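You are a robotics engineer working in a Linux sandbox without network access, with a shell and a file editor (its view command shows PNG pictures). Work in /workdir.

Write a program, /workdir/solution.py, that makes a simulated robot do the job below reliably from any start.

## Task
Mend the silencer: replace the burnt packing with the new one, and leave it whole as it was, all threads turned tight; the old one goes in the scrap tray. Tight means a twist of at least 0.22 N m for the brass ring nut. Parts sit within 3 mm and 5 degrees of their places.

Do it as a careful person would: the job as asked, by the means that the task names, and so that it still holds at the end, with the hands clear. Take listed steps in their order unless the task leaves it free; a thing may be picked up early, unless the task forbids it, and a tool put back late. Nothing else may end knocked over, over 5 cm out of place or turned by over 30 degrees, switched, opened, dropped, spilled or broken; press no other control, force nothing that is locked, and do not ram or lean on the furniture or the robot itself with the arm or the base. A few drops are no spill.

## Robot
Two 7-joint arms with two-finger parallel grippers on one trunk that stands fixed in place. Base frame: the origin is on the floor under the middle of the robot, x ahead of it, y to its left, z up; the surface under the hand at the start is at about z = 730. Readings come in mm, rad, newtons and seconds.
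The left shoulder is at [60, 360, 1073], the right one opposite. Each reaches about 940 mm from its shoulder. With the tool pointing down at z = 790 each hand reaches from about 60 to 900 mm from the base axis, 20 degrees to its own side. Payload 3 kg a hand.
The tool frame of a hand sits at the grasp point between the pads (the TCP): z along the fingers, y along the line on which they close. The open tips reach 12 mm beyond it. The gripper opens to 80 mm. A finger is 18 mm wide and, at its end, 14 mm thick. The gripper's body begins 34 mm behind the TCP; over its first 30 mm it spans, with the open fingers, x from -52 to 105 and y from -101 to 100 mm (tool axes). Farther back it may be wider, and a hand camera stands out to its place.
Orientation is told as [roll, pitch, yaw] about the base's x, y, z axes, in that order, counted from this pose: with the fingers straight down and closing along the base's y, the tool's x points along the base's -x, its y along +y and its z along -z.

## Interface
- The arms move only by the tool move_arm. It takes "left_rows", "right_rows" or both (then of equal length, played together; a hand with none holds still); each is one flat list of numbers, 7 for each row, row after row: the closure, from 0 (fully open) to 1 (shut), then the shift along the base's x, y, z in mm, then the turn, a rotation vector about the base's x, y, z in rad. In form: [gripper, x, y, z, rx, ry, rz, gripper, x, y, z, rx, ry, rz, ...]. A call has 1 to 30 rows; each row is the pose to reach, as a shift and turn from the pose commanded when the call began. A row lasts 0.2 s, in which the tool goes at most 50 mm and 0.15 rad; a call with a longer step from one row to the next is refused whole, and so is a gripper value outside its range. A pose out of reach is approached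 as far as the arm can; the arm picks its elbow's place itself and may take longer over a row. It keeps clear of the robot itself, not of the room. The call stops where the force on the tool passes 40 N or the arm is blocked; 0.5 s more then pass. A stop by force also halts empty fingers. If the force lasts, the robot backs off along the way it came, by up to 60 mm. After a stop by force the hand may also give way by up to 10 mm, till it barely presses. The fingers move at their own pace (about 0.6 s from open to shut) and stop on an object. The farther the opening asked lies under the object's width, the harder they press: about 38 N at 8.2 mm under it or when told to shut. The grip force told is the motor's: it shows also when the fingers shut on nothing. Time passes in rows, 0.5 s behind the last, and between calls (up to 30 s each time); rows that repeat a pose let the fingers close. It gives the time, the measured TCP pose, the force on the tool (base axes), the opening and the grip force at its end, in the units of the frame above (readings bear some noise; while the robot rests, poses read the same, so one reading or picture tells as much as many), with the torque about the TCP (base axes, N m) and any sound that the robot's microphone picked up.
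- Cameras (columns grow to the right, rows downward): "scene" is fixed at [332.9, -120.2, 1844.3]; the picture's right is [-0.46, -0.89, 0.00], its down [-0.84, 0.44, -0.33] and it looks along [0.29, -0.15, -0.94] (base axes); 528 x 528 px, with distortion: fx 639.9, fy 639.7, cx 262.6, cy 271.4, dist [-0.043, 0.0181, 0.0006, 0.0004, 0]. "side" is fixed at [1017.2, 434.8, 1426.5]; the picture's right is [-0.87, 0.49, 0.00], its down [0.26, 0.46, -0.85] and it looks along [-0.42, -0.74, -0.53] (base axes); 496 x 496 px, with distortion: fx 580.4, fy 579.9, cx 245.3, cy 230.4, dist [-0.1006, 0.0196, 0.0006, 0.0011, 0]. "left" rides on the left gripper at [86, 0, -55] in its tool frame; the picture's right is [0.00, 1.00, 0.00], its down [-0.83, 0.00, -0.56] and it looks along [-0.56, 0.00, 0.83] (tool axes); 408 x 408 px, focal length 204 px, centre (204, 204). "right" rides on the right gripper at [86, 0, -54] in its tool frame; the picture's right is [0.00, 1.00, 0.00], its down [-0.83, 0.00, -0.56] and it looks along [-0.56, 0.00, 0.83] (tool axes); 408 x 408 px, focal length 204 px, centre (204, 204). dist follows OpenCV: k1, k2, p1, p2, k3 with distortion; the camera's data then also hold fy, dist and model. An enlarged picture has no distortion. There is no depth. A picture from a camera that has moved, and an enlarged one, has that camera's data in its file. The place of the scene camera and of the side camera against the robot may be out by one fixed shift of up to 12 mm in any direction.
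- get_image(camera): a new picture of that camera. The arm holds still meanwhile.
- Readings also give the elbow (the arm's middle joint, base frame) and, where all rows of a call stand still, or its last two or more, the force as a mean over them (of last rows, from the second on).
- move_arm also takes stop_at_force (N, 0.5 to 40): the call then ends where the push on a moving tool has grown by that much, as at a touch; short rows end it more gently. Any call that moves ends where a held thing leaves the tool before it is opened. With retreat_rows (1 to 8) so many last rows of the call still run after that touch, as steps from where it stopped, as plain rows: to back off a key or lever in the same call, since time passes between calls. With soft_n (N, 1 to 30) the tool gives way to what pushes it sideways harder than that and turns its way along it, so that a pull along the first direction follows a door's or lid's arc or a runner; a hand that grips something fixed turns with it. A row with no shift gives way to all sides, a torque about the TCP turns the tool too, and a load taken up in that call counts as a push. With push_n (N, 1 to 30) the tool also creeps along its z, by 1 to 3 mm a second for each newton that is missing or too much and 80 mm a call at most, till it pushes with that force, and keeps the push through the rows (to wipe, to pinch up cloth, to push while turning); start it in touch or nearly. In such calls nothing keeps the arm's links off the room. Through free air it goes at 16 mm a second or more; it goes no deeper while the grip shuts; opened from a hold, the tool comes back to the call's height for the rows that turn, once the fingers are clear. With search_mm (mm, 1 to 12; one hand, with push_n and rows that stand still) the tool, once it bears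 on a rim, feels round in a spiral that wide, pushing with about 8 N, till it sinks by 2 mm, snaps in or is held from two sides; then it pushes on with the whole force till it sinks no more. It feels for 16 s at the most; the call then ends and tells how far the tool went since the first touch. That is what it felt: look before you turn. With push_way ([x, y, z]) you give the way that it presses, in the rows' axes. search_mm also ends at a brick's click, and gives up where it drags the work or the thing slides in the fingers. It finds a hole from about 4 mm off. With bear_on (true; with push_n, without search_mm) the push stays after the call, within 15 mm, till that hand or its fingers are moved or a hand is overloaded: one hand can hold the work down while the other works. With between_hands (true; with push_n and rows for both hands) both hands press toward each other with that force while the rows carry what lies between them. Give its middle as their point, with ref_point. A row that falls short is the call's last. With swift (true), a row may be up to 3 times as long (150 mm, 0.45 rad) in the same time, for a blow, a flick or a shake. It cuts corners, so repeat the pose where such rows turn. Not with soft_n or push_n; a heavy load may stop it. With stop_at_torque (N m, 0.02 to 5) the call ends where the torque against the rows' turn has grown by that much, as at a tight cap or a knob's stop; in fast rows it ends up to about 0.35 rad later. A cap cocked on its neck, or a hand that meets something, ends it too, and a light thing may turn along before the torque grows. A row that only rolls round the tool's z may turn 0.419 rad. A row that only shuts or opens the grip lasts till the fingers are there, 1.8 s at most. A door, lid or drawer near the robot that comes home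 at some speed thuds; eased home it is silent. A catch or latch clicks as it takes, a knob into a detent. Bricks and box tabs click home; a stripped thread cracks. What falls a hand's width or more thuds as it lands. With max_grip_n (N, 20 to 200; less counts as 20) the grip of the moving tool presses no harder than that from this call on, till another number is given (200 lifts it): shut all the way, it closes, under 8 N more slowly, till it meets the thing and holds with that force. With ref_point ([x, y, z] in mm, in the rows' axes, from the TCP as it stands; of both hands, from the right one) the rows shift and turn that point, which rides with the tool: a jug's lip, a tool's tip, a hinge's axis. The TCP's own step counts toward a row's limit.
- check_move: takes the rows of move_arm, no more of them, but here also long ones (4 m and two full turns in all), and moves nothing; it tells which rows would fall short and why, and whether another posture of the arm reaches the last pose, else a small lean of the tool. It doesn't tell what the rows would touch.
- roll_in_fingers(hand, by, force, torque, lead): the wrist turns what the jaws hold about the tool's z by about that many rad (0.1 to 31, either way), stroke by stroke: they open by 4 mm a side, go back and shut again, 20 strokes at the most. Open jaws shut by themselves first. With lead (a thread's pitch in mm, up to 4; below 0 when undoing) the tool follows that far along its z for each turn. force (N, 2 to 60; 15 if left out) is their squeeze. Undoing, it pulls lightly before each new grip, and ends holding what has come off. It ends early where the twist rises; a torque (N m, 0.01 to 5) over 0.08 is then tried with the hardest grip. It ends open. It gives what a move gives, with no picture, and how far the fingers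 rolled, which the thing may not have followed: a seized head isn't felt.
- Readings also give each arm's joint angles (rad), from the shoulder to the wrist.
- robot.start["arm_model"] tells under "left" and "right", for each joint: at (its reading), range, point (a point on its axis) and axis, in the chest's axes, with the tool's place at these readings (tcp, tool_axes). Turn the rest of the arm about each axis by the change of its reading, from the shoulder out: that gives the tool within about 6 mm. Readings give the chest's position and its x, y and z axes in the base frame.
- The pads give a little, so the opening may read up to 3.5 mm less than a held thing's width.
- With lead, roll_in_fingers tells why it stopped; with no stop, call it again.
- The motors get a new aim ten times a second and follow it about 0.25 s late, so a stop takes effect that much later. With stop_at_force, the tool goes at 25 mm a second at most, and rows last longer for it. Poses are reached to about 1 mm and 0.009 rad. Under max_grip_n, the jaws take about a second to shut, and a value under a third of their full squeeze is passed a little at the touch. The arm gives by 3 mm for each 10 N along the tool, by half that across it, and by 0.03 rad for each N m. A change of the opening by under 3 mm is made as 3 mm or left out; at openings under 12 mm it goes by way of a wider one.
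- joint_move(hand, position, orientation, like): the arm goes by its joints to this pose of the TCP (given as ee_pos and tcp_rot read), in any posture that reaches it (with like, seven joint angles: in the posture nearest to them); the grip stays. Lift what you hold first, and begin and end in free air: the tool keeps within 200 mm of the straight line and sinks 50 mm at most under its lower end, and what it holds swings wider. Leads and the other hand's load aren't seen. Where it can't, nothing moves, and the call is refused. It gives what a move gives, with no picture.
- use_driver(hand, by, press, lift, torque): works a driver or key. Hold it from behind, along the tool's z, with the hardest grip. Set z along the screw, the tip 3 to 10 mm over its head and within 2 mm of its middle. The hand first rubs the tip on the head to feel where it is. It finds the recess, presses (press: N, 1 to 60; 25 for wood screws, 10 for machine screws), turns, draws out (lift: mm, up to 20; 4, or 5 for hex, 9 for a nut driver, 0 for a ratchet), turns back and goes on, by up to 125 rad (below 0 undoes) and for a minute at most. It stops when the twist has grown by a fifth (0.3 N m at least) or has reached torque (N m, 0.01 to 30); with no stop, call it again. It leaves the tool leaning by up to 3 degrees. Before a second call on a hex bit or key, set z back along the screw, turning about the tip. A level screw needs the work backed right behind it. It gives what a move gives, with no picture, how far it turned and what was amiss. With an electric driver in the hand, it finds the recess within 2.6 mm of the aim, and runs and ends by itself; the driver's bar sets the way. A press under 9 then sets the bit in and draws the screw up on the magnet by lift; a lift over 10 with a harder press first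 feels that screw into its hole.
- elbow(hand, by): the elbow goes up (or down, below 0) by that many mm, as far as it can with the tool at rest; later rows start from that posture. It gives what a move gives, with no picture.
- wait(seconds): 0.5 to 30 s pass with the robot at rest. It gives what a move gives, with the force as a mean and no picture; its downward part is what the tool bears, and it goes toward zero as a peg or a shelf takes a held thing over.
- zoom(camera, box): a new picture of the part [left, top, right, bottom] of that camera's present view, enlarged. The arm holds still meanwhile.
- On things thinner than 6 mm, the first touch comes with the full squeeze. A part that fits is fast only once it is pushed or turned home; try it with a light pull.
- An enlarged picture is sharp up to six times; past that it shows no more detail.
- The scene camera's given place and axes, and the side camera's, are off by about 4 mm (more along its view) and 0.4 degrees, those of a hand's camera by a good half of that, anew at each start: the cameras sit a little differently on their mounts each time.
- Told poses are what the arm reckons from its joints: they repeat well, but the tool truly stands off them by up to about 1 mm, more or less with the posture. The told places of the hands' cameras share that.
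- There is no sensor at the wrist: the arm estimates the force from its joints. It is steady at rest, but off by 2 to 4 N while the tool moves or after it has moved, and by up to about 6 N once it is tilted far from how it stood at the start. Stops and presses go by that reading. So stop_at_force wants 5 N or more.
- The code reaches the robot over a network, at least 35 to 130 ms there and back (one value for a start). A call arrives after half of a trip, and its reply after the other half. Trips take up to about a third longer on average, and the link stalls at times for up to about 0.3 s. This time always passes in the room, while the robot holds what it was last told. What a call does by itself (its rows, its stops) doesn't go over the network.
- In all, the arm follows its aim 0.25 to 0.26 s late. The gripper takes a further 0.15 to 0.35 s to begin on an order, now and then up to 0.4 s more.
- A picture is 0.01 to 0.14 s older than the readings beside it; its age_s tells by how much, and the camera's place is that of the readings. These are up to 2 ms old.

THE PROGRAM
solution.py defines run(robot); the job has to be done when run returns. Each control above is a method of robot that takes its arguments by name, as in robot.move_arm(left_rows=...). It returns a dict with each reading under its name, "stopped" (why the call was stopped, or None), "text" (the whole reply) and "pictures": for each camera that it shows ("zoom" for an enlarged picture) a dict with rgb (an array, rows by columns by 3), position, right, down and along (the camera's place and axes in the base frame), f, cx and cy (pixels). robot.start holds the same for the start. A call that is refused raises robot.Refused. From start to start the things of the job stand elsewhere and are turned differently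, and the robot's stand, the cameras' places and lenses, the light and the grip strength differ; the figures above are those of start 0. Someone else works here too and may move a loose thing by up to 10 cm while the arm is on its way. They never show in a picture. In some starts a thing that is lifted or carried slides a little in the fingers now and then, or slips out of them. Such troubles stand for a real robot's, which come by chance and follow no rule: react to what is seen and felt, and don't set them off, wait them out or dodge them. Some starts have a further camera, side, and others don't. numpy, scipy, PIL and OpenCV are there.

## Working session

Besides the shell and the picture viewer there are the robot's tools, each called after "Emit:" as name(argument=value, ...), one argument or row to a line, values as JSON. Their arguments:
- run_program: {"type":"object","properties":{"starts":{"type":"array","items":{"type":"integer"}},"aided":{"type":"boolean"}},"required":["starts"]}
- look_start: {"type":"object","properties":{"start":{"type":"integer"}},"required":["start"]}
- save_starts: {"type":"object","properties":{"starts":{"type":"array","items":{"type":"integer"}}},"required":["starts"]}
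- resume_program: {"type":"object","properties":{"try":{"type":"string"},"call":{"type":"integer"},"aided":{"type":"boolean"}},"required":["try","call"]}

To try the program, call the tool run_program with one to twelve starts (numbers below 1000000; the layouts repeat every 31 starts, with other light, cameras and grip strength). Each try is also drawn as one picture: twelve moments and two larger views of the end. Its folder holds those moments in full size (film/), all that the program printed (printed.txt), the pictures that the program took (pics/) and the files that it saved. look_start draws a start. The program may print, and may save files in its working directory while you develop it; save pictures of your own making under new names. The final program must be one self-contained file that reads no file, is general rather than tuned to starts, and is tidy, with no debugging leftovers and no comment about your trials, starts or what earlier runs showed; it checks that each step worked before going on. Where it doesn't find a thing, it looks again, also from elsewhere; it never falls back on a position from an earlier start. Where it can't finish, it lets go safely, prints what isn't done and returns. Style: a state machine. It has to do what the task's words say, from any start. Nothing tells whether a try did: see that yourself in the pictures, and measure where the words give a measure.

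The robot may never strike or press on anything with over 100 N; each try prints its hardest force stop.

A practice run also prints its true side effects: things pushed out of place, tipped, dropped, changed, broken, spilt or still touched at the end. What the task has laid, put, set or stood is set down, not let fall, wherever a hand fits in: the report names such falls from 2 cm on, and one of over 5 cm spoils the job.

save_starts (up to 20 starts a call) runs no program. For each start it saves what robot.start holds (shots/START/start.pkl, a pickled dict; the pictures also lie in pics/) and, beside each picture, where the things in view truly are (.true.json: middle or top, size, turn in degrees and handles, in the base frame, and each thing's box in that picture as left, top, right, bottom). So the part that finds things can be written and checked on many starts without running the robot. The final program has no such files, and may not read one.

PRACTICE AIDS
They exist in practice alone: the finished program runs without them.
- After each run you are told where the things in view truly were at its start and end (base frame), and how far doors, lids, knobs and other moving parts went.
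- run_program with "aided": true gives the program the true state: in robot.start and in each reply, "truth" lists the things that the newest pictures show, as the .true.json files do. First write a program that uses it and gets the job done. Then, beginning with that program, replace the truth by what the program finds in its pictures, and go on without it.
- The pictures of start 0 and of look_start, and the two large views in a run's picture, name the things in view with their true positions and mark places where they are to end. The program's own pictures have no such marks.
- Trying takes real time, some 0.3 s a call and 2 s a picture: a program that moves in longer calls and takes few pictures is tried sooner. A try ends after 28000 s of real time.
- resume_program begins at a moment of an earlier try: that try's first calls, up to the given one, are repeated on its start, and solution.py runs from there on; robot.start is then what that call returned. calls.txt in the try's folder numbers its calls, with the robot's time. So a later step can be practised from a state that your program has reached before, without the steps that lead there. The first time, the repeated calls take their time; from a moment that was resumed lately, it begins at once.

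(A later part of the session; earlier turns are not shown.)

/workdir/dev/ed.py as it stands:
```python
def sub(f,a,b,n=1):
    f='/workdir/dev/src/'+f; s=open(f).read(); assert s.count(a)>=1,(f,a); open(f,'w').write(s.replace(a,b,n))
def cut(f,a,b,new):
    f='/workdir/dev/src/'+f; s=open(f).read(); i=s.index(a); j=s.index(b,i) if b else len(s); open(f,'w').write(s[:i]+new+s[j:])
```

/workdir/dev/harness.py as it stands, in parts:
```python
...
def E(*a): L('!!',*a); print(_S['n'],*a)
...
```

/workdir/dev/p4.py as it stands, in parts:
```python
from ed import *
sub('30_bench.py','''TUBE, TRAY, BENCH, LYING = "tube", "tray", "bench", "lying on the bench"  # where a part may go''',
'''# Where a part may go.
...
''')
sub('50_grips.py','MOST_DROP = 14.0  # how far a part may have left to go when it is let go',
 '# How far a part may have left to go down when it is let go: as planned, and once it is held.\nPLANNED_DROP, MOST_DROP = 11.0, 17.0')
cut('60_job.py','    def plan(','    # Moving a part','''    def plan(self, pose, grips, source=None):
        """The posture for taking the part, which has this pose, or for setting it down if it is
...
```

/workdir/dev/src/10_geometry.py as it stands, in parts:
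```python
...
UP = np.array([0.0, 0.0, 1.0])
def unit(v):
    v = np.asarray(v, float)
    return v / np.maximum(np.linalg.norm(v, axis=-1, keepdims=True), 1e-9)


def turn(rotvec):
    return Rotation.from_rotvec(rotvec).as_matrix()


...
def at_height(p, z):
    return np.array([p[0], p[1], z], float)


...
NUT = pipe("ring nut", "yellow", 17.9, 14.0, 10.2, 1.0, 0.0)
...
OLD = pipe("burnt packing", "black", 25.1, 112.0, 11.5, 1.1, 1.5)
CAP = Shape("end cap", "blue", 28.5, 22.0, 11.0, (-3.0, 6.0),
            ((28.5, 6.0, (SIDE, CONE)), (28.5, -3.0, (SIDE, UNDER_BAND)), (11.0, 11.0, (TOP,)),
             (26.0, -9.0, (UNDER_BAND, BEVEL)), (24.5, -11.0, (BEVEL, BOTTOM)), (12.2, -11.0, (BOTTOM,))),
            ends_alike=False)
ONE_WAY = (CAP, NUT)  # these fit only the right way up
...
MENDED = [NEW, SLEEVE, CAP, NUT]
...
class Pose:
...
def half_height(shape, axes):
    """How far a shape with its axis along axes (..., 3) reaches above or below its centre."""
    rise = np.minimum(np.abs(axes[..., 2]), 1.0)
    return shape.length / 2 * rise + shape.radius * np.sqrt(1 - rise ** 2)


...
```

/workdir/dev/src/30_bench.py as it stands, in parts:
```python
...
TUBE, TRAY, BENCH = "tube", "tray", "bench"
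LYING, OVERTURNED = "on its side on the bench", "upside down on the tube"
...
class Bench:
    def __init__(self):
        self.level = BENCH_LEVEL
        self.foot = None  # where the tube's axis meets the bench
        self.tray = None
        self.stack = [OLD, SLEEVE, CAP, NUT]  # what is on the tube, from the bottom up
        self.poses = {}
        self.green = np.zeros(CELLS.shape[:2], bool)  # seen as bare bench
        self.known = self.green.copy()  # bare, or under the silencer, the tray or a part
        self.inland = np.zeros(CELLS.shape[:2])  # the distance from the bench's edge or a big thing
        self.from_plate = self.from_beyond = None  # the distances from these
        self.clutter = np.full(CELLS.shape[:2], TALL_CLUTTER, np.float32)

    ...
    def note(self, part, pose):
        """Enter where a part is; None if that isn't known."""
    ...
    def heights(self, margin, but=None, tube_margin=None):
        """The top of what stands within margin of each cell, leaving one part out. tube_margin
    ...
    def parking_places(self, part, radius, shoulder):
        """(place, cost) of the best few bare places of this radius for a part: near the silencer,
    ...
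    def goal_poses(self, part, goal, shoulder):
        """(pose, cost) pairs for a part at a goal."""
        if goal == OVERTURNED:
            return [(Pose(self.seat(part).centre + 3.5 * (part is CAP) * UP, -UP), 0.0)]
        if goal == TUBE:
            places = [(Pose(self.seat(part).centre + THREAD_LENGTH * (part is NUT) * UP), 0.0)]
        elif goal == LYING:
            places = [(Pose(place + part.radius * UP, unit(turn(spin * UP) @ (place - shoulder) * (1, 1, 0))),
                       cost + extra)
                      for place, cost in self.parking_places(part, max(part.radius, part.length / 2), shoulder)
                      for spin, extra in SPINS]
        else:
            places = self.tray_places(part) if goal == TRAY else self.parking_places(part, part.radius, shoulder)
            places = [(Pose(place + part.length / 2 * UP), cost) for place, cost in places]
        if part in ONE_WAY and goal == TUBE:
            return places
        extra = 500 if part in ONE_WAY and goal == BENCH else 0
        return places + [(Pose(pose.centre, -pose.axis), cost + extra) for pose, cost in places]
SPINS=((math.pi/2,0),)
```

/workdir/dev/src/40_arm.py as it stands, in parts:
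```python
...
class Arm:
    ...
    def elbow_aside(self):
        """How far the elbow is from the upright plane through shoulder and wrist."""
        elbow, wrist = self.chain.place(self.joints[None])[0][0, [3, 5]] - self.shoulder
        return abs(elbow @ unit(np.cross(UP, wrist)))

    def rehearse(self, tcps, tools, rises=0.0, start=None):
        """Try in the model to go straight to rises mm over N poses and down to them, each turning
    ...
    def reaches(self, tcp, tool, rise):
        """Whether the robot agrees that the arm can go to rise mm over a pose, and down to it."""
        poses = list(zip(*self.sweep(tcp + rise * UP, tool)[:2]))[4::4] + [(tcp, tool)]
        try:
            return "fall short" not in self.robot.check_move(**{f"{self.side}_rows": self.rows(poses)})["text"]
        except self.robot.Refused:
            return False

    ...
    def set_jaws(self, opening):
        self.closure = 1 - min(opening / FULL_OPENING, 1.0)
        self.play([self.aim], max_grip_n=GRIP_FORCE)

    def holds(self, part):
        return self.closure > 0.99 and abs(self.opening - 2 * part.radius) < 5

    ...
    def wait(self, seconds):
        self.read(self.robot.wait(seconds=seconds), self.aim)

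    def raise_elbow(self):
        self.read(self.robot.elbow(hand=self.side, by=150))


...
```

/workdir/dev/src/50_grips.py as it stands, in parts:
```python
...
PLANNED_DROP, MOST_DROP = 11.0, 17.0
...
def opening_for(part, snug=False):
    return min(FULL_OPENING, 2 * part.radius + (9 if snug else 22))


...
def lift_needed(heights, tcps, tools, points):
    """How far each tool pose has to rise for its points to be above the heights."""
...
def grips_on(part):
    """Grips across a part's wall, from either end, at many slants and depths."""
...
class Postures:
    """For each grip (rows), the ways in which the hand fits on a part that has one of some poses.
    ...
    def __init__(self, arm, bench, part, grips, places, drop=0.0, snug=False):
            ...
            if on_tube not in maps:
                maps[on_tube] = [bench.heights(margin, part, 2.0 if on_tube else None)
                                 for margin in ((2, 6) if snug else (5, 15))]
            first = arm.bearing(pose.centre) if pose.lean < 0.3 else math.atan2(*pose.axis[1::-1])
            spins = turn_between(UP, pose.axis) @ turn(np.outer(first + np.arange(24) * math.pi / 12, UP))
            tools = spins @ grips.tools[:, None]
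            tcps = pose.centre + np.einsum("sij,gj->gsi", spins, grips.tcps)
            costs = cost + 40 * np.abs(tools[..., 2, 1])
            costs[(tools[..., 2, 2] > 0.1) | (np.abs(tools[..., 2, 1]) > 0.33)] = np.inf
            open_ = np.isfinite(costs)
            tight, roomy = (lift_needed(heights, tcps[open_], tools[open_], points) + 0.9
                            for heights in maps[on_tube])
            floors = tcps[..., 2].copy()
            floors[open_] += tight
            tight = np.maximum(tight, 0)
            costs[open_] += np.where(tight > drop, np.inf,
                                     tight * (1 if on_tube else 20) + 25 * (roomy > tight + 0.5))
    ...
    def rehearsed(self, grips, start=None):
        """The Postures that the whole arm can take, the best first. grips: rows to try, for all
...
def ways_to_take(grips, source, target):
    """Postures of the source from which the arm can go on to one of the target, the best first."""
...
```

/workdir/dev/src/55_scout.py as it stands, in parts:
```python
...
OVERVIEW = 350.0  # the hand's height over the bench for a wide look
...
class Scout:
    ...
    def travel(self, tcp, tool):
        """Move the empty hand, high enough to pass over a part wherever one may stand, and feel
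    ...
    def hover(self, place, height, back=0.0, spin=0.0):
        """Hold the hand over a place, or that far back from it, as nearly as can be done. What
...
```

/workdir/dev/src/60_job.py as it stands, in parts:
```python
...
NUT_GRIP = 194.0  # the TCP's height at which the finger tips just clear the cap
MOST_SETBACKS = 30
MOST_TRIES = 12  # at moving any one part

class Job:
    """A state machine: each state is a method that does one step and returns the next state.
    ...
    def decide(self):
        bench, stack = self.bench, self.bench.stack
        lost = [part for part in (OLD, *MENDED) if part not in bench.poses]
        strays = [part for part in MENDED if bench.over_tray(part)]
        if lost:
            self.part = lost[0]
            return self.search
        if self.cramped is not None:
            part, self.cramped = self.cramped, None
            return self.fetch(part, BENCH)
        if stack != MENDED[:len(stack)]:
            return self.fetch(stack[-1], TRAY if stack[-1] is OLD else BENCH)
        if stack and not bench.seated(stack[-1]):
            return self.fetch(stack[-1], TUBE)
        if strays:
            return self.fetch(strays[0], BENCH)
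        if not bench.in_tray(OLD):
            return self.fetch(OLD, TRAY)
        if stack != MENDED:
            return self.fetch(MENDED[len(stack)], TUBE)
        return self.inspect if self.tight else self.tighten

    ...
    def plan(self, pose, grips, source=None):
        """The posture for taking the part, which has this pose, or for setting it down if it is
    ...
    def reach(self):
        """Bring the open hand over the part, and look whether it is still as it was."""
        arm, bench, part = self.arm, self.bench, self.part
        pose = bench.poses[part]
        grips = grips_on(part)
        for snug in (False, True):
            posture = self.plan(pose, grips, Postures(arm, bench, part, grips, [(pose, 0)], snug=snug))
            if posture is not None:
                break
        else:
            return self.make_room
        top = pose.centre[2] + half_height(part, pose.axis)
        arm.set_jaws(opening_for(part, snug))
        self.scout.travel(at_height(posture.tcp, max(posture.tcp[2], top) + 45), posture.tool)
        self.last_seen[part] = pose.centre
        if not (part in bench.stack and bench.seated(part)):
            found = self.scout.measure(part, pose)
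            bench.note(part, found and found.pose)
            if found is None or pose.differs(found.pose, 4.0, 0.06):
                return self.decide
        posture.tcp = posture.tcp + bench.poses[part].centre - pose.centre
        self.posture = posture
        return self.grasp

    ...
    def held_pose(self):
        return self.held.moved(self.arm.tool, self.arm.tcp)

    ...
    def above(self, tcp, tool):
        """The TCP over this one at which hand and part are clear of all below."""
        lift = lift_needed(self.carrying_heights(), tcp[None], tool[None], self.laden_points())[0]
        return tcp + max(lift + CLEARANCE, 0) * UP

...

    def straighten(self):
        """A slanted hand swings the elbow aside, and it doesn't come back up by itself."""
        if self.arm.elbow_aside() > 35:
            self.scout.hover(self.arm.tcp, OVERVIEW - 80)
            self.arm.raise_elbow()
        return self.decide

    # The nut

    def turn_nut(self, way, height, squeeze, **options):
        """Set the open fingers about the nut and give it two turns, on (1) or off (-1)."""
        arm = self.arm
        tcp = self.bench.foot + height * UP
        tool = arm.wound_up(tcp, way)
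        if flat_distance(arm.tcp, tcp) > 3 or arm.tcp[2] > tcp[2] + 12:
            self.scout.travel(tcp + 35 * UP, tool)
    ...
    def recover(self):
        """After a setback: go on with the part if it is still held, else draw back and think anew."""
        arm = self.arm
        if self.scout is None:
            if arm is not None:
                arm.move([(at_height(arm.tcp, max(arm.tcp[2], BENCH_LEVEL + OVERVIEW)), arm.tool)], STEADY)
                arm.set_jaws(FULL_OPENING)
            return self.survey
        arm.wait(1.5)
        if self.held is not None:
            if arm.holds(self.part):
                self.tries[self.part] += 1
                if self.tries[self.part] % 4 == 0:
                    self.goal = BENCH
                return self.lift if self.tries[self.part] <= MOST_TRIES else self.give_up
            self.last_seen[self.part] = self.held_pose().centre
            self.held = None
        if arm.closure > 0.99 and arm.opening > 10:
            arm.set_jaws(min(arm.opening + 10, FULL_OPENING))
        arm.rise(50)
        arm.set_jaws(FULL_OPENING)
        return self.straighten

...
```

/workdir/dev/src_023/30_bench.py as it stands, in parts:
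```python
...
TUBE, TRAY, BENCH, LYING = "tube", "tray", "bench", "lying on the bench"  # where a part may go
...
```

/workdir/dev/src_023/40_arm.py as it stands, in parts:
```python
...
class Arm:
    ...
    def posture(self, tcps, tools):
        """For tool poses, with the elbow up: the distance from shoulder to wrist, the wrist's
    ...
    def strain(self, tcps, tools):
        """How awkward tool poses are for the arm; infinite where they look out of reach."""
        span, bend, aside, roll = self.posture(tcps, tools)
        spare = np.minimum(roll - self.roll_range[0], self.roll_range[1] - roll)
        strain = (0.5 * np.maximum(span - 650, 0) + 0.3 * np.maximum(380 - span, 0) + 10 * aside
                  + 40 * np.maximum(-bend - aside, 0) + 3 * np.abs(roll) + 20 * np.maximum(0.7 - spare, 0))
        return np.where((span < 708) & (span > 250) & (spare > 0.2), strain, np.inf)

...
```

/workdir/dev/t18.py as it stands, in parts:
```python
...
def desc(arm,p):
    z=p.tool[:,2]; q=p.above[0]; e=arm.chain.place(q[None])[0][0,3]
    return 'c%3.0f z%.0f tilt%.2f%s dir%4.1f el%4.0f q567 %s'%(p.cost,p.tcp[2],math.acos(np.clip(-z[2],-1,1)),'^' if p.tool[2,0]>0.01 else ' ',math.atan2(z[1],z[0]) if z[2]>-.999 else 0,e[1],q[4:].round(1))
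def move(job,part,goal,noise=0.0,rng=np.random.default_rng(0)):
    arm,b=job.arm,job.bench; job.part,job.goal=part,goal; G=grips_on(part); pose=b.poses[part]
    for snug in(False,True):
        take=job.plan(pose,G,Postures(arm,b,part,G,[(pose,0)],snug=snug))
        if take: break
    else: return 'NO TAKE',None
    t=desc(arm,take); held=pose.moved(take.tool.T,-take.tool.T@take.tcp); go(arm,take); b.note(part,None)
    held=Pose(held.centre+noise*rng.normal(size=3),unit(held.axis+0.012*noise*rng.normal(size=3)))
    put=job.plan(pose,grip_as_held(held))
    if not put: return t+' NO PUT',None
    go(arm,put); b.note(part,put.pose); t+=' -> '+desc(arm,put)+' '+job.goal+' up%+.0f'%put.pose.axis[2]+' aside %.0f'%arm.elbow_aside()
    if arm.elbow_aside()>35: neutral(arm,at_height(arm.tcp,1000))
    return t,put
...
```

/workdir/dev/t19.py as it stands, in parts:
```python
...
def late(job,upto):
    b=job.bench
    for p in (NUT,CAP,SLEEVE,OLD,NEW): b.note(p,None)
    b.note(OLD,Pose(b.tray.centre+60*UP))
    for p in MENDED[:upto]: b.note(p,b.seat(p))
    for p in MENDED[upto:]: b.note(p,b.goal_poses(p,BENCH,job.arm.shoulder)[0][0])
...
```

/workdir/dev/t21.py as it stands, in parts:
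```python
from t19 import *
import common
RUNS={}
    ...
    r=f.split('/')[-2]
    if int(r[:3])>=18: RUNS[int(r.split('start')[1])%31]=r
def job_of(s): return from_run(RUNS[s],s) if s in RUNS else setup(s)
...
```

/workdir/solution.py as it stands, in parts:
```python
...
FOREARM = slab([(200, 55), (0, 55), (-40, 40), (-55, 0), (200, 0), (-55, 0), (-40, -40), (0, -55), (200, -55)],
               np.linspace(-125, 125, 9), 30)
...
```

```bash
cd /workdir/dev; cat > t22.py <<'EOF'
from t21 import *
job=job_of(2); b=job.bench; arm=job.arm; late(job,2); part=CAP
b.note(part,Pose(b.poses[part].centre,-UP))
for k in range(2): print(move(job,part,TUBE)[0])
pose=b.poses[part]; print(pose,b.poses[OLD],b.poses[NUT])
G=grips_on(part)
S=Postures(arm,b,part,G,[(pose,0)]); T=Postures(arm,b,part,G,b.goal_poses(part,TUBE,arm.shoulder),PLANNED_DROP)
seen=set()
for g in np.argsort(G.costs+T.costs.min(1)):
    key=tuple(G.tools[g].round(2).ravel())
    if np.isfinite(S.costs[g]).any() and np.isfinite(T.costs[g]).any() and key not in seen:
        seen.add(key)
        print(g,G.tcps[g].round(),G.tools[g][:,2].round(1),G.costs[g].round(),np.isfinite(S.costs[g]).sum(),np.isfinite(T.costs[g,:24]).sum())
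        for p in S.rehearsed(g)[:1]:
            print('   ',desc(arm,p),p.above[0].round(1))
            cols=np.flatnonzero(np.isfinite(T.costs[g])); m=arm.rehearse(T.tcps[g,cols],T.tools[g,cols],T.rises[cols],p.above)
            lifts=lift_needed(T.heights,m.wrists[-1],m.forearms[-1],FOREARM)
            for i,c in enumerate(cols):
                z=T.tools[g,c][:,2]
                if m.strain[i]<1100: print('        dir %.1f strain %.0f lift %.0f'%(math.atan2(z[1],z[0]),m.strain[i],lifts[i]),m.joints[-1,i].round(1),m.joints[:,i].min(0).round(1),m.joints[:,i].max(0).round(1))
EOF
python3 t22.py
```

```text
c  4 z743 tilt0.00  dir 0.0 el 355 q567 [0.2 0.6 0.5] -> c  8 z910 tilt0.00  dir 0.0 el 335 q567 [-0.   1.1 -0.1] upside down on the tube up-1 aside 2
c 32 z909 tilt1.57^ dir 1.1 el 205 q567 [-1.4  1.4 -0.8] -> c 34 z763 tilt0.00  dir 0.0 el 362 q567 [0.1 0.6 1.5] on its side on the bench up-0 aside 13
Pose(centre=array([696. , 410. , 758.8]), axis=array([-0.07853031,  0.99691173, -0.        ])) Pose(centre=array([609. , 243. , 790.3]), axis=array([0., 0., 1.])) Pose(centre=array([720. , 146. , 737.3]), axis=array([0., 0., 1.]))
267 [-4.  0. 11.] [ 1.  0. -0.] 20.0 2 14
    c  7 z763 tilt0.00  dir 0.0 el 368 q567 [0.1 0.6 1.5] [ 0.   0.6 -0.1  1.9  0.1  0.6  1.5]
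        dir -0.1 strain 1049 lift 81 [ 0.2  1.1 -0.1  1.8  0.  -1.2  0.1] [-0.2  0.5 -0.1  1.8 -0.1 -1.2  0.1] [0.2 1.1 0.2 2.2 0.1 0.6 1.5]
        dir 0.2 strain 1037 lift 125 [ 0.9  1.4 -0.9  1.8  0.7 -0.9  0.7] [ 0.   0.5 -1.   1.8 -0.2 -0.9  0.7] [ 1.   1.4 -0.1  2.1  0.7  0.6  1.5]
        dir 0.4 strain 1038 lift 52 [ 1.3  2.  -1.4  2.   0.2 -0.2  1.7] [ 0.   0.6 -1.5  1.9 -0.3 -0.4  1.5] [ 1.3  2.  -0.1  2.1  0.2  0.6  1.7]
        dir 0.7 strain 1039 lift -0 [ 1.3  1.7 -1.4  1.9 -0.6  0.2  2.3] [ 0.   0.6 -1.5  1.9 -0.6  0.   1.5] [ 1.3  1.7 -0.1  2.   0.1  0.6  2.3]
        dir 0.9 strain 1040 lift -11 [ 1.1  1.2 -1.   1.6 -1.   0.8  2.4] [ 0.   0.6 -1.1  1.6 -1.   0.4  1.5] [ 1.2  1.2 -0.1  2.   0.1  0.8  2.4]
        dir 1.2 strain 1034 lift -77 [ 0.9  1.2 -0.8  1.4 -0.9  1.2  2.2] [ 0.   0.6 -0.8  1.4 -0.9  0.6  1.5] [ 1.   1.2 -0.1  1.9  0.1  1.2  2.2]
        dir 1.5 strain 1053 lift -87 [ 0.7  1.3 -0.7  1.  -0.8  1.6  2.1] [ 0.   0.6 -0.7  1.  -0.8  0.6  1.5] [ 0.8  1.3 -0.1  1.9  0.1  1.6  2.1]
466 [ 4.  0. 11.] [-1.  0.  0.] 20.0 2 14
```

```bash
cd /workdir/dev; cat >> t22.py <<'EOF'
g=466; cols=np.flatnonzero(np.isfinite(S.costs[g])); m=arm.rehearse(S.tcps[g,cols],S.tools[g,cols],S.rises[cols])
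print(m.strain,lift_needed(S.heights,m.wrists[-1],m.forearms[-1],FOREARM),m.joints[-1].round(1),S.tools[g,cols].round(2), m.joints[::4,0].round(1))
im=np.clip((b.heights(0)-730)*1.2,0,255).astype(np.uint8)[::-1,::-1]; cv2.imwrite('t.png',cv2.resize(im,None,fx=2,fy=2,interpolation=0))
EOF
python3 t22.py | tail -28
```

```text
    c  7 z763 tilt0.00  dir 0.0 el 368 q567 [0.1 0.6 1.5] [ 0.   0.6 -0.1  1.9  0.1  0.6  1.5]
        dir -0.1 strain 1049 lift 81 [ 0.2  1.1 -0.1  1.8  0.  -1.2  0.1] [-0.2  0.5 -0.1  1.8 -0.1 -1.2  0.1] [0.2 1.1 0.2 2.2 0.1 0.6 1.5]
        dir 0.2 strain 1037 lift 125 [ 0.9  1.4 -0.9  1.8  0.7 -0.9  0.7] [ 0.   0.5 -1.   1.8 -0.2 -0.9  0.7] [ 1.   1.4 -0.1  2.1  0.7  0.6  1.5]
        dir 0.4 strain 1038 lift 52 [ 1.3  2.  -1.4  2.   0.2 -0.2  1.7] [ 0.   0.6 -1.5  1.9 -0.3 -0.4  1.5] [ 1.3  2.  -0.1  2.1  0.2  0.6  1.7]
        dir 0.7 strain 1039 lift -0 [ 1.3  1.7 -1.4  1.9 -0.6  0.2  2.3] [ 0.   0.6 -1.5  1.9 -0.6  0.   1.5] [ 1.3  1.7 -0.1  2.   0.1  0.6  2.3]
        dir 0.9 strain 1040 lift -11 [ 1.1  1.2 -1.   1.6 -1.   0.8  2.4] [ 0.   0.6 -1.1  1.6 -1.   0.4  1.5] [ 1.2  1.2 -0.1  2.   0.1  0.8  2.4]
        dir 1.2 strain 1034 lift -77 [ 0.9  1.2 -0.8  1.4 -0.9  1.2  2.2] [ 0.   0.6 -0.8  1.4 -0.9  0.6  1.5] [ 1.   1.2 -0.1  1.9  0.1  1.2  2.2]
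        dir 1.5 strain 1053 lift -87 [ 0.7  1.3 -0.7  1.  -0.8  1.6  2.1] [ 0.   0.6 -0.7  1.  -0.8  0.6  1.5] [ 0.8  1.3 -0.1  1.9  0.1  1.6  2.1]
466 [ 4.  0. 11.] [-1.  0.  0.] 20.0 2 14
[1057.87804318 1050.010754  ] [-115.40385742 -149.92058105] [[-0.5  0.8  0.4  1.8 -0.5  0.6 -1.2]
 [-0.5  0.9  0.4  1.6 -0.4  1.  -1.3]] [[[-0.08  1.   -0.  ]
  [ 1.    0.08  0.  ]
  [ 0.   -0.   -1.  ]]

 [[-0.08  0.96 -0.26]
  [ 1.    0.08 -0.02]
  [ 0.   -0.26 -0.97]]] [[ 0.   0.6 -0.1  1.9  0.1  0.6  1.5]
 [-0.   0.6 -0.   1.9  0.   0.6  1.2]
 [-0.1  0.6  0.   1.9 -0.   0.6  1. ]
 [-0.2  0.6  0.1  1.9 -0.1  0.6  0.7]
 [-0.2  0.6  0.1  1.9 -0.1  0.6  0.4]
 [-0.3  0.6  0.2  1.9 -0.2  0.7  0.1]
 [-0.3  0.7  0.3  1.9 -0.3  0.7 -0.2]
 [-0.4  0.7  0.3  1.9 -0.3  0.7 -0.4]
 [-0.4  0.7  0.4  1.9 -0.4  0.7 -0.7]
 [-0.5  0.7  0.4  1.8 -0.4  0.7 -1. ]
 [-0.6  0.7  0.5  1.8 -0.5  0.7 -1.3]
 [-0.5  0.8  0.4  1.8 -0.5  0.6 -1.2]]
```

```bash
cd /workdir/dev; cat > p5.py <<'EOF'
from ed import *
cut('60_job.py','    def straighten','    # The nut','''    def straighten(self):
        """A slanted or turned hand swings the elbow aside, and it doesn't come back up by itself."""
        arm = self.arm
        if arm.elbow_aside() > 25 or abs(arm.joints[6]) > 1:
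            self.scout.hover(arm.tcp, OVERVIEW - 80)
            arm.raise_elbow()
        return self.decide

''')
EOF
python3 p5.py; sed -i 's/if arm.elbow_aside()>35: neutral/if arm.elbow_aside()>25 or abs(arm.joints[6])>1: neutral/' t18.py
(python3 t21.py $(seq 0 15) > /tmp/a1.txt 2>&1 &) ; python3 t21.py $(seq 16 30) > /tmp/a2.txt 2>&1; sleep 10; cat /tmp/a1.txt /tmp/a2.txt | grep -v "^  " | tr '\n' ';'
```

```text
0 end cap OK 3 3s;0 ring nut OK 1 1s;Traceback (most recent call last):;KeyError: 'green';16 end cap OK 3 3s;16 ring nut OK 1 1s;17 end cap OK 3 3s;17 ring nut OK 1 1s;18 end cap OK 2 2s;18 ring nut OK 1 1s;19 end cap OK 2 1s;19 ring nut OK 1 1s;20 end cap OK 3 3s;20 ring nut OK 1 1s;21 end cap OK 2 1s;21 ring nut OK 1 0s;22 end cap OK 3 3s;22 ring nut OK 1 1s;23 end cap OK 2 1s;23 ring nut OK 1 0s;24 end cap OK 2 1s;24 ring nut OK 1 0s;25 end cap OK 3 3s;25 ring nut OK 1 1s;26 end cap OK 2 1s;26 ring nut OK 1 1s;27 end cap OK 2 2s;27 ring nut OK 1 1s;28 end cap OK 3 3s;28 ring nut OK 1 0s;29 end cap OK 2 1s;29 ring nut OK 1 0s;30 end cap OK 2 1s;30 ring nut OK 1 1s;
```

```bash
cd /workdir/dev; sed -i 's/int(r\[:3\])>=18/int(r[:3])>=19/' t21.py; (python3 t21.py $(seq 0 7) > /tmp/a1.txt 2>&1 &) ; python3 t21.py $(seq 8 15) > /tmp/a3.txt 2>&1; sleep 10; cat /tmp/a1.txt /tmp/a3.txt | grep -v "^  " | tr '\n' ';'; echo; grep -A3 "^\(2\|21\|25\|17\) end cap" /tmp/a?.txt | cut -c12-200
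```

```text
0 end cap OK 3 4s;0 ring nut OK 1 0s;1 end cap OK 3 3s;1 ring nut OK 1 0s;2 end cap OK 3 2s;2 ring nut OK 1 0s;3 end cap OK 2 1s;3 ring nut OK 1 1s;4 end cap OK 2 1s;4 ring nut OK 1 1s;5 end cap OK 3 3s;5 ring nut OK 1 0s;6 end cap OK 2 1s;6 ring nut OK 1 0s;7 end cap OK 2 1s;7 ring nut OK 1 0s;8 end cap OK 2 1s;8 ring nut OK 1 1s;9 end cap OK 3 2s;9 ring nut OK 1 1s;10 end cap OK 3 2s;10 ring nut OK 1 0s;11 end cap OK 2 1s;11 ring nut OK 1 0s;12 end cap OK 2 1s;12 ring nut OK 1 1s;13 end cap OK 3 3s;13 ring nut OK 1 0s;14 end cap OK 3 3s;14 ring nut OK 1 0s;15 end cap OK 3 3s;15 ring nut OK 1 0s;
:2 end cap OK 3 2s
-      c  4 z743 tilt0.00  dir 0.0 el 355 q567 [0.2 0.6 0.5] -> c  9 z910 tilt0.01^ dir 0.0 el 335 q567 [-0.   1.1 -0.1] upside down on the tube up-1 aside 2
-      c 32 z909 tilt1.57^ dir 1.1 el 205 q567 [-1.4  1.4 -0.8] -> c 34 z763 tilt0.01  dir 0.0 el 362 q567 [0.1 0.6 1.5] on its side on the bench up-0 aside 13
-      c 18 z763 tilt0.00  dir 0.0 el 419 q567 [-0.2  0.7 -1.5] -> c 33 z912 tilt1.57^ dir 0.9 el 209 q567 [-1.5  1.2 -0.7] tube up+1 aside 59

:17 end cap OK 3 3s
-      c 31 z750 tilt0.95^ dir-1.0 el-281 q567 [-1.5  0.6 -0.6] -> c542 z750 tilt0.95^ dir-0.9 el-299 q567 [-1.7  0.5 -0.6] bench up-1 aside 67
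-      c  6 z750 tilt0.95^ dir-0.9 el-312 q567 [-1.7  0.5 -0.6] -> c118 z760 tilt0.67  dir-1.3 el-343 q567 [-1.1  0.7 -3.5] on its side on the bench up+0 aside 9
-      c 18 z758 tilt0.62^ dir 1.5 el-419 q567 [0.8 0.9 0.8] -> c 23 z913 tilt0.95  dir-0.6 el-108 q567 [0.2 0.2 1. ] tube up+1 aside 193

:21 end cap OK 2 1s
-      c 72 z751 tilt0.95^ dir 2.1 el-438 q567 [0.6 1.7 0.6] -> c112 z760 tilt0.67  dir-1.3 el-383 q567 [-1.3  0.8 -3.5] on its side on the bench up+0 aside 35
-      c 15 z759 tilt0.62^ dir 1.5 el-414 q567 [0.8 0.9 0.8] -> c 22 z913 tilt0.95  dir-0.6 el-108 q567 [0.2 0.2 1. ] tube up+1 aside 193
-21 ring nut OK 1 0s

:25 end cap OK 3 3s
-      c  2 z744 tilt0.00  dir 0.0 el-360 q567 [0.1 0.6 0.1] -> c  7 z911 tilt0.02  dir 0.0 el-324 q567 [0.  1.1 0. ] upside down on the tube up-1 aside 0
-      c  7 z912 tilt1.20^ dir 0.9 el-393 q567 [1.7 0.7 0.8] -> c 38 z759 tilt0.37  dir-1.7 el-273 q567 [0.  0.7 1.7] on its side on the bench up+0 aside 87
-      c 10 z759 tilt0.37^ dir 1.4 el-403 q567 [0.6 0.8 1. ] -> c 31 z912 tilt1.21  dir-0.9 el -85 q567 [-0.3  0.5  1.7] tube up+1 aside 202
```

```bash
cd /workdir/dev; cat > p6.py <<'EOF'
from ed import *
cut('30_bench.py','            places = [(Pose(place + part.radius * UP, unit(turn(spin','        else:','''            places = [(Pose(place + part.radius * UP, unit(np.cross(UP, place - shoulder))), cost)
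                      for place, cost in self.parking_places(part, max(part.radius, part.length / 2), shoulder)]
''')
sub('30_bench.py','SPINS=((math.pi/2,0),)\n','')
sub('30_bench.py','''        self.poses = {}
''','''        self.poses = {}
        self.snags = []  # the (TCP, tool axes) at which a part couldn't be taken or set down
''')
sub('50_grips.py','''            costs[(tools[..., 2, 2] > 0.1)''','''            for tcp, tool in bench.snags:
                costs += 40 * ((np.linalg.norm(tcps - tcp, axis=-1) < 30) & (np.sum(tools * tool, (2, 3)) > 2.9))
            costs[(tools[..., 2, 2] > 0.1)''')
sub('60_job.py','''        bench, stack = self.bench, self.bench.stack
''','''        bench, stack = self.bench, self.bench.stack
        self.posture = None
''')
sub('60_job.py','''            posture = self.plan(pose, grips, Postures(arm, bench, part, grips, [(pose, 0)], snug=snug))
            if posture is not None:
                break
        else:
            return self.make_room
        top = pose.centre[2] + half_height(part, pose.axis)
        arm.set_jaws(opening_for(part, snug))
        self.scout.travel(at_height(posture.tcp, max(posture.tcp[2], top) + 45), posture.tool)
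''','''            self.posture = self.plan(pose, grips, Postures(arm, bench, part, grips, [(pose, 0)], snug=snug))
            if self.posture is not None:
                break
        else:
            return self.make_room
        tcp, top = self.posture.tcp, pose.centre[2] + half_height(part, pose.axis)
        arm.set_jaws(opening_for(part, snug))
        self.scout.travel(at_height(tcp, max(tcp[2], top) + 45), self.posture.tool)
''')
sub('60_job.py','''        posture.tcp = posture.tcp + bench.poses[part].centre - pose.centre
        self.posture = posture
''','''        self.posture.tcp = tcp + bench.poses[part].centre - pose.centre
''')
sub('60_job.py','''        arm.wait(1.5)
        if self.held is not None:
            if arm.holds(self.part):
                self.tries[self.part] += 1
                if self.tries[self.part] % 4 == 0:
                    self.goal = BENCH
                return self.lift if self.tries[self.part] <= MOST_TRIES else self.give_up
            self.last_seen[self.part] = self.held_pose().centre
            self.held = None
''','''        arm.wait(1.5)
        if self.held is not None and not arm.holds(self.part):
            self.last_seen[self.part] = self.held_pose().centre
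            self.held = None
        elif self.posture is not None:
            self.bench.snags.append((self.posture.tcp, self.posture.tool))
        if self.held is not None:
            self.tries[self.part] += 1
            if self.tries[self.part] % 4 == 0:
                self.goal = BENCH
            return self.lift if self.tries[self.part] <= MOST_TRIES else self.give_up
''')
sub('60_job.py','MOST_SETBACKS = 30\nMOST_TRIES = 12','MOST_SETBACKS = 40\nMOST_TRIES = 20')
EOF
python3 p6.py
cat > c_flip.py <<'EOF'

# practice: the cap and the nut are first turned upside down on the tube, to be put right again
_F=dict(done=set(),now=None); _decide=Job.decide; _plan=Job.plan
def _d(self):
    b=self.bench
    for p in ONE_WAY:
        if b.stack==MENDED[:MENDED.index(p)+1] and p not in _F['done'] and len(b.poses)==5 and b.poses[p].axis[2]>0.9:
            _F['done'].add(p); _F['now']=p; E('FLIP',p.name)
    p=_F['now']
    if p in b.poses:
        if b.poses[p].axis[2]>-0.9: self.part,self.goal,self.posture=p,OVERTURNED,None; return self.reach
        _F['now']=None; E('FLIPPED',p.name)
    return _decide(self)
def _p(self,pose,grips,source=None):
    if _F['now'] is not self.part: return _plan(self,pose,grips,source)
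    for goal in dict.fromkeys((self.goal,LYING)):
        t=Postures(self.arm,self.bench,self.part,grips,self.bench.goal_poses(self.part,goal,self.arm.shoulder),PLANNED_DROP if source else MOST_DROP)
        for q in (ways_to_take(grips,source,t) if source else t.rehearsed(0))[:8]:
            if self.arm.reaches(q.tcp,q.tool,q.rise): self.goal=goal; return q
_d.__name__='decide'; Job.decide=_d; Job.plan=_p
EOF
./build.sh dev c_flip.py; python3 t21.py 2 25
```

```text
2004 solution.py
2 end cap OK 3 3s
      c  4 z743 tilt0.00  dir 0.0 el 355 q567 [0.2 0.6 0.5] -> c  7 z910 tilt0.00  dir 0.0 el 335 q567 [-0.   1.1 -0.1] upside down on the tube up-1 aside 1
      c 32 z909 tilt1.57^ dir 1.1 el 205 q567 [-1.4  1.4 -0.8] -> c 34 z762 tilt0.00  dir 0.0 el 362 q567 [0.1 0.6 1.5] on its side on the bench up+0 aside 13
      c 18 z763 tilt0.00  dir 0.0 el 419 q567 [-0.2  0.7 -1.5] -> c 33 z913 tilt1.57^ dir 0.9 el 210 q567 [-1.5  1.2 -0.7] tube up+1 aside 59
2 ring nut OK 1 1s
      c 32 z923 tilt1.57^ dir 0.6 el 222 q567 [-1.9  1.  -0.5] -> c 48 z922 tilt1.57  dir 0.4 el 168 q567 [-2.1  0.7 -3.3] tube up+1 aside 132
25 end cap OK 3 4s
      c  2 z744 tilt0.00  dir 0.0 el-360 q567 [0.1 0.6 0.1] -> c  7 z911 tilt0.01  dir 0.0 el-323 q567 [0.  1.1 0. ] upside down on the tube up-1 aside 0
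      c  7 z912 tilt1.20^ dir 0.9 el-393 q567 [1.7 0.7 0.8] -> c 38 z759 tilt0.38  dir-1.7 el-272 q567 [0.  0.7 1.7] on its side on the bench up+0 aside 87
      c 10 z759 tilt0.37^ dir 1.4 el-403 q567 [0.6 0.8 1. ] -> c 31 z912 tilt1.21  dir-0.9 el -85 q567 [-0.3  0.5  1.7] tube up+1 aside 203
25 ring nut OK 1 1s
      c 33 z924 tilt1.57^ dir-0.4 el-226 q567 [-2.2  0.9 -0.3] -> c 47 z923 tilt1.59  dir-0.4 el-144 q567 [-2.1  0.7 -3.2] tube up+1 aside 149
```

Emit:
run_program(
  starts=[21,22,26,9],
  aided=true,
)

```text
start 21: the program ran to its end; ended at 1286 s after 512 calls; force stops 0; side effects: none; picture: runs/027_start21/film.png
truly, at the start (base frame, mm): new packing middle [800.0, -80.0, 786.0], turned -12.0 degrees; silencer sleeve middle [760.0, -255.0, 832.0], turned -90.0 degrees; blue end cap middle [760.0, -255.0, 900.0], turned -90.0 degrees; brass ring nut middle [760.0, -255.0, 918.0], turned -90.0 degrees; scrap tray top [616.0, -179.0, 734.0], turned -92.0 degrees; large white bulb middle [580.0, 133.0, 757.0], turned -90.0 degrees; small orange bulb middle [580.0, 85.0, 754.0], turned -90.0 degrees; small orange bulb middle [580.0, 37.0, 754.0], turned -90.0 degrees
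truly, at the end (base frame, mm): new packing middle [760.0, -255.0, 831.0], turned -54.0 degrees; silencer sleeve middle [760.0, -255.0, 832.0], turned -90.0 degrees; blue end cap middle [760.0, -255.0, 900.0], turned 5.0 degrees; brass ring nut middle [760.0, -255.0, 918.0], turned 124.0 degrees; burnt packing middle [620.0, -177.0, 790.0], turned -66.0 degrees; scrap tray top [616.0, -179.0, 734.0], turned -92.0 degrees
110 straighten ['right hand out of reach, approached as far as the arm can: row 1']
132 straighten ['right hand out of reach, approached as far as the arm can: row 1']
171 FLIP end cap
189 straighten ['right hand out of reach, approached as far as the arm can: row 1']
carry: there is no way to set the end cap down as it is held
carry: there is no way to set the end cap down as it is held
222 straighten ['right hand out of reach, approached as far as the arm can: row 1']
carry: there is no way to set the end cap down as it is held
carry: there is no way to set the end cap down as it is held
carry: there is no way to set the end cap down as it is held
carry: there is no way to set the end cap down as it is held
255 straighten ['right hand out of reach, approached as far as the arm can: row 1']
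carry: there is no way to set the end cap down as it is held
carry: there is no way to set the end cap down as it is held
carry: there is no way to set the end cap down as it is held
carry: there is no way to set the end cap down as it is held
287 straighten ['right hand out of reach, approached as far as the arm can: row 1']
carry: there is no way to set the end cap down as it is held
carry: there is no way to set the end cap down as it is held
carry: there is no way to set the end cap down as it is held
328 straighten ['right hand out of reach, approached as far as the arm can: row 1']
356 straighten ['right hand out of reach, approached as far as the arm can: row 1']
356 FLIPPED end cap
403 straighten ['right hand out of reach, approached as far as the arm can: row 6 (row 6: joint 6 at its en']
404 straighten ['right hand out of reach, approached as far as the arm can: row 1']
424 straighten ['right hand out of reach, approached as far as the arm can: row 1']
442 FLIP ring nut
464 straighten ['right hand out of reach, approached as far as the arm can: row 1']
464 FLIPPED ring nut
491 straighten ['right hand out of reach, approached as far as the arm can: row 1']
The silencer is mended, its nut is tight, and the burnt packing is in the tray.
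t 1286.1 calls 512 cpu 72 setbacks 13

start 22: the program ran to its end; ended at 957 s after 356 calls; force stops 0; side effects: none; picture: runs/027_start22/film.png
truly, at the start (base frame, mm): new packing middle [850.0, -244.0, 786.0], turned -86.0 degrees; silencer sleeve middle [760.0, -305.0, 832.0], turned -90.0 degrees; blue end cap middle [760.0, -305.0, 900.0], turned -90.0 degrees; brass ring nut middle [760.0, -305.0, 918.0], turned -90.0 degrees; scrap tray top [613.0, -175.0, 734.0], turned -91.0 degrees; small orange bulb middle [580.0, -13.0, 754.0], turned -90.0 degrees; small orange bulb middle [580.0, 35.0, 754.0], turned -90.0 degrees; large white bulb middle [580.0, 83.0, 757.0], turned -90.0 degrees
truly, at the end (base frame, mm): new packing middle [761.0, -305.0, 831.0], turned -90.0 degrees; silencer sleeve middle [760.0, -305.0, 832.0], turned -105.0 degrees; blue end cap middle [760.0, -305.0, 900.0], turned 63.0 degrees; brass ring nut middle [760.0, -305.0, 918.0], turned 146.0 degrees; burnt packing middle [614.0, -173.0, 790.0], turned -61.0 degrees; scrap tray top [613.0, -175.0, 734.0], turned -91.0 degrees
115 straighten ['right hand out of reach, approached as far as the arm can: row 1']
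172 FLIP end cap
191 straighten ['right hand out of reach, approached as far as the arm can: row 1']
203 SLID blue end cap [-6.0, -1.0, 5.0] [-8.0, 1.0, 4.0] at [ 711. -306.  957.] tilt 94 carry
217 straighten ['right hand out of reach, approached as far as the arm can: row 1']
217 FLIPPED end cap
252 SLID blue end cap [-11.0, 0.0, 4.0] [-13.0, 1.0, 3.0] at [ 725. -301.  971.] tilt 78 carry
266 straighten ['right hand out of reach, approached as far as the arm can: row 1']
286 straighten ['right hand out of reach, approached as far as the arm can: row 1']
286 FLIP ring nut
306 straighten ['right hand out of reach, approached as far as the arm can: row 1']
306 FLIPPED ring nut
335 straighten ['right hand out of reach, approached as far as the arm can: row 1']
The silencer is mended, its nut is tight, and the burnt packing is in the tray.
t 956.6 calls 356 cpu 53 setbacks 0

start 26: the program ran to its end; ended at 923 s after 330 calls; force stops 0; side effects: none; picture: runs/027_start26/film.png
truly, at the start (base frame, mm): new packing middle [642.0, 472.0, 786.0], turned -172.0 degrees; silencer sleeve middle [753.0, 322.0, 832.0], turned -45.0 degrees; blue end cap middle [753.0, 322.0, 900.0], turned -45.0 degrees; brass ring nut middle [753.0, 322.0, 918.0], turned -45.0 degrees; scrap tray top [627.0, 257.0, 734.0], turned -42.0 degrees; large white bulb middle [351.0, 469.0, 757.0], turned -45.0 degrees; small orange bulb middle [385.0, 435.0, 754.0], turned -45.0 degrees; round orange lens middle [286.0, 569.0, 754.0], turned -45.0 degrees; small orange bulb middle [419.0, 401.0, 754.0], turned -45.0 degrees; round orange lens middle [357.0, 640.0, 754.0], turned -45.0 degrees; wide red lens middle [527.0, 456.0, 757.0], turned -45.0 degrees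; chrome reflector bowl middle [392.0, 555.0, 741.0], turned -45.0 degrees; red reflector button middle [436.0, 497.0, 737.0], turned -45.0 degrees; bulb rack middle [385.0, 435.0, 737.0], turned -45.0 degrees; black lamp housing middle [509.0, 601.0, 744.0], turned -45.0 degrees; yellow spark plug box middle [292.0, 691.0, 741.0], turned -45.0 degrees
truly, at the end (base frame, mm): new packing middle [753.0, 321.0, 831.0], turned 159.0 degrees; silencer sleeve middle [753.0, 322.0, 832.0], turned -30.0 degrees; blue end cap middle [753.0, 322.0, 900.0], turned -23.0 degrees; brass ring nut middle [753.0, 322.0, 918.0], turned -56.0 degrees; burnt packing middle [629.0, 258.0, 790.0], turned -53.0 degrees; scrap tray top [627.0, 257.0, 734.0], turned -42.0 degrees; door middle [435.0, -506.0, 999.0], turned to 0.1 degrees (shut 0.0, open 100.0)
truly, parts that move: door turns from 0 (shut) to 100 (open) degrees: 0.1 at the start, 0.1 to 0.1 on the way, 0.1 at the end
67 straighten ['left hand out of reach, approached as far as the arm can: row 1']
162 straighten ['left hand out of reach, approached as far as the arm can: row 1']
162 FLIP end cap
186 straighten ['left hand out of reach, approached as far as the arm can: row 1']
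206 straighten ['left hand out of reach, approached as far as the arm can: row 1']
206 FLIPPED end cap
226 straighten ['left hand out of reach, approached as far as the arm can: row 1']
246 straighten ['left hand out of reach, approached as far as the arm can: row 1']
266 straighten ['left hand out of reach, approached as far as the arm can: row 1']
266 FLIP ring nut
287 straighten ['left hand out of reach, approached as far as the arm can: row 1']
287 FLIPPED ring nut
308 straighten ['left hand out of reach, approached as far as the arm can: row 1']
The silencer is mended, its nut is tight, and the burnt packing is in the tray.
t 922.5 calls 330 cpu 51 setbacks 0

start 9: the program ran to its end; ended at 1017 s after 389 calls; force stops 0; side effects: none; picture: runs/027_start9/film.png
truly, at the start (base frame, mm): new packing middle [880.0, 170.0, 786.0], turned 67.0 degrees; silencer sleeve middle [824.0, 251.0, 832.0], turned -45.0 degrees; blue end cap middle [824.0, 251.0, 900.0], turned -45.0 degrees; brass ring nut middle [824.0, 251.0, 918.0], turned -45.0 degrees; scrap tray top [664.0, 208.0, 734.0], turned -62.0 degrees; large white bulb middle [422.0, 398.0, 757.0], turned -45.0 degrees; round orange lens middle [428.0, 569.0, 754.0], turned -45.0 degrees; small orange bulb middle [456.0, 364.0, 754.0], turned -45.0 degrees; round orange lens middle [357.0, 499.0, 754.0], turned -45.0 degrees; wide red lens middle [598.0, 385.0, 757.0], turned -45.0 degrees
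truly, at the end (base frame, mm): new packing middle [824.0, 251.0, 831.0], turned 73.0 degrees; silencer sleeve middle [824.0, 251.0, 832.0], turned -46.0 degrees; blue end cap middle [824.0, 251.0, 900.0], turned -115.0 degrees; brass ring nut middle [824.0, 251.0, 918.0], turned -148.0 degrees; burnt packing middle [660.0, 203.0, 790.0], turned -36.0 degrees; scrap tray top [664.0, 208.0, 734.0], turned -62.0 degrees
43 SLID brass ring nut [-0.0, 0.0, 5.0] [-0.0, 0.0, 10.0] at [744. 386. 830.] tilt 0 carry
lift: the sleeve slipped out of the fingers
127 straighten ['left hand out of reach, approached as far as the arm can: row 1']
150 straighten ['left hand out of reach, approached as far as the arm can: row 1']
188 FLIP end cap
207 straighten ['left hand out of reach, approached as far as the arm can: row 1']
241 straighten ['left hand out of reach, approached as far as the arm can: row 1']
241 FLIPPED end cap
265 straighten ['left hand out of reach, approached as far as the arm can: row 1']
286 straighten ['left hand out of reach, approached as far as the arm can: row 1']
lift: the ring nut slipped out of the fingers
300 straighten ['left hand out of reach, approached as far as the arm can: row 1']
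325 FLIP ring nut
346 straighten ['left hand out of reach, approached as far as the arm can: row 1']
346 FLIPPED ring nut
367 straighten ['left hand out of reach, approached as far as the arm can: row 1']
The silencer is mended, its nut is tight, and the burnt packing is in the tray.
t 1017.5 calls 389 cpu 63 setbacks 2
```

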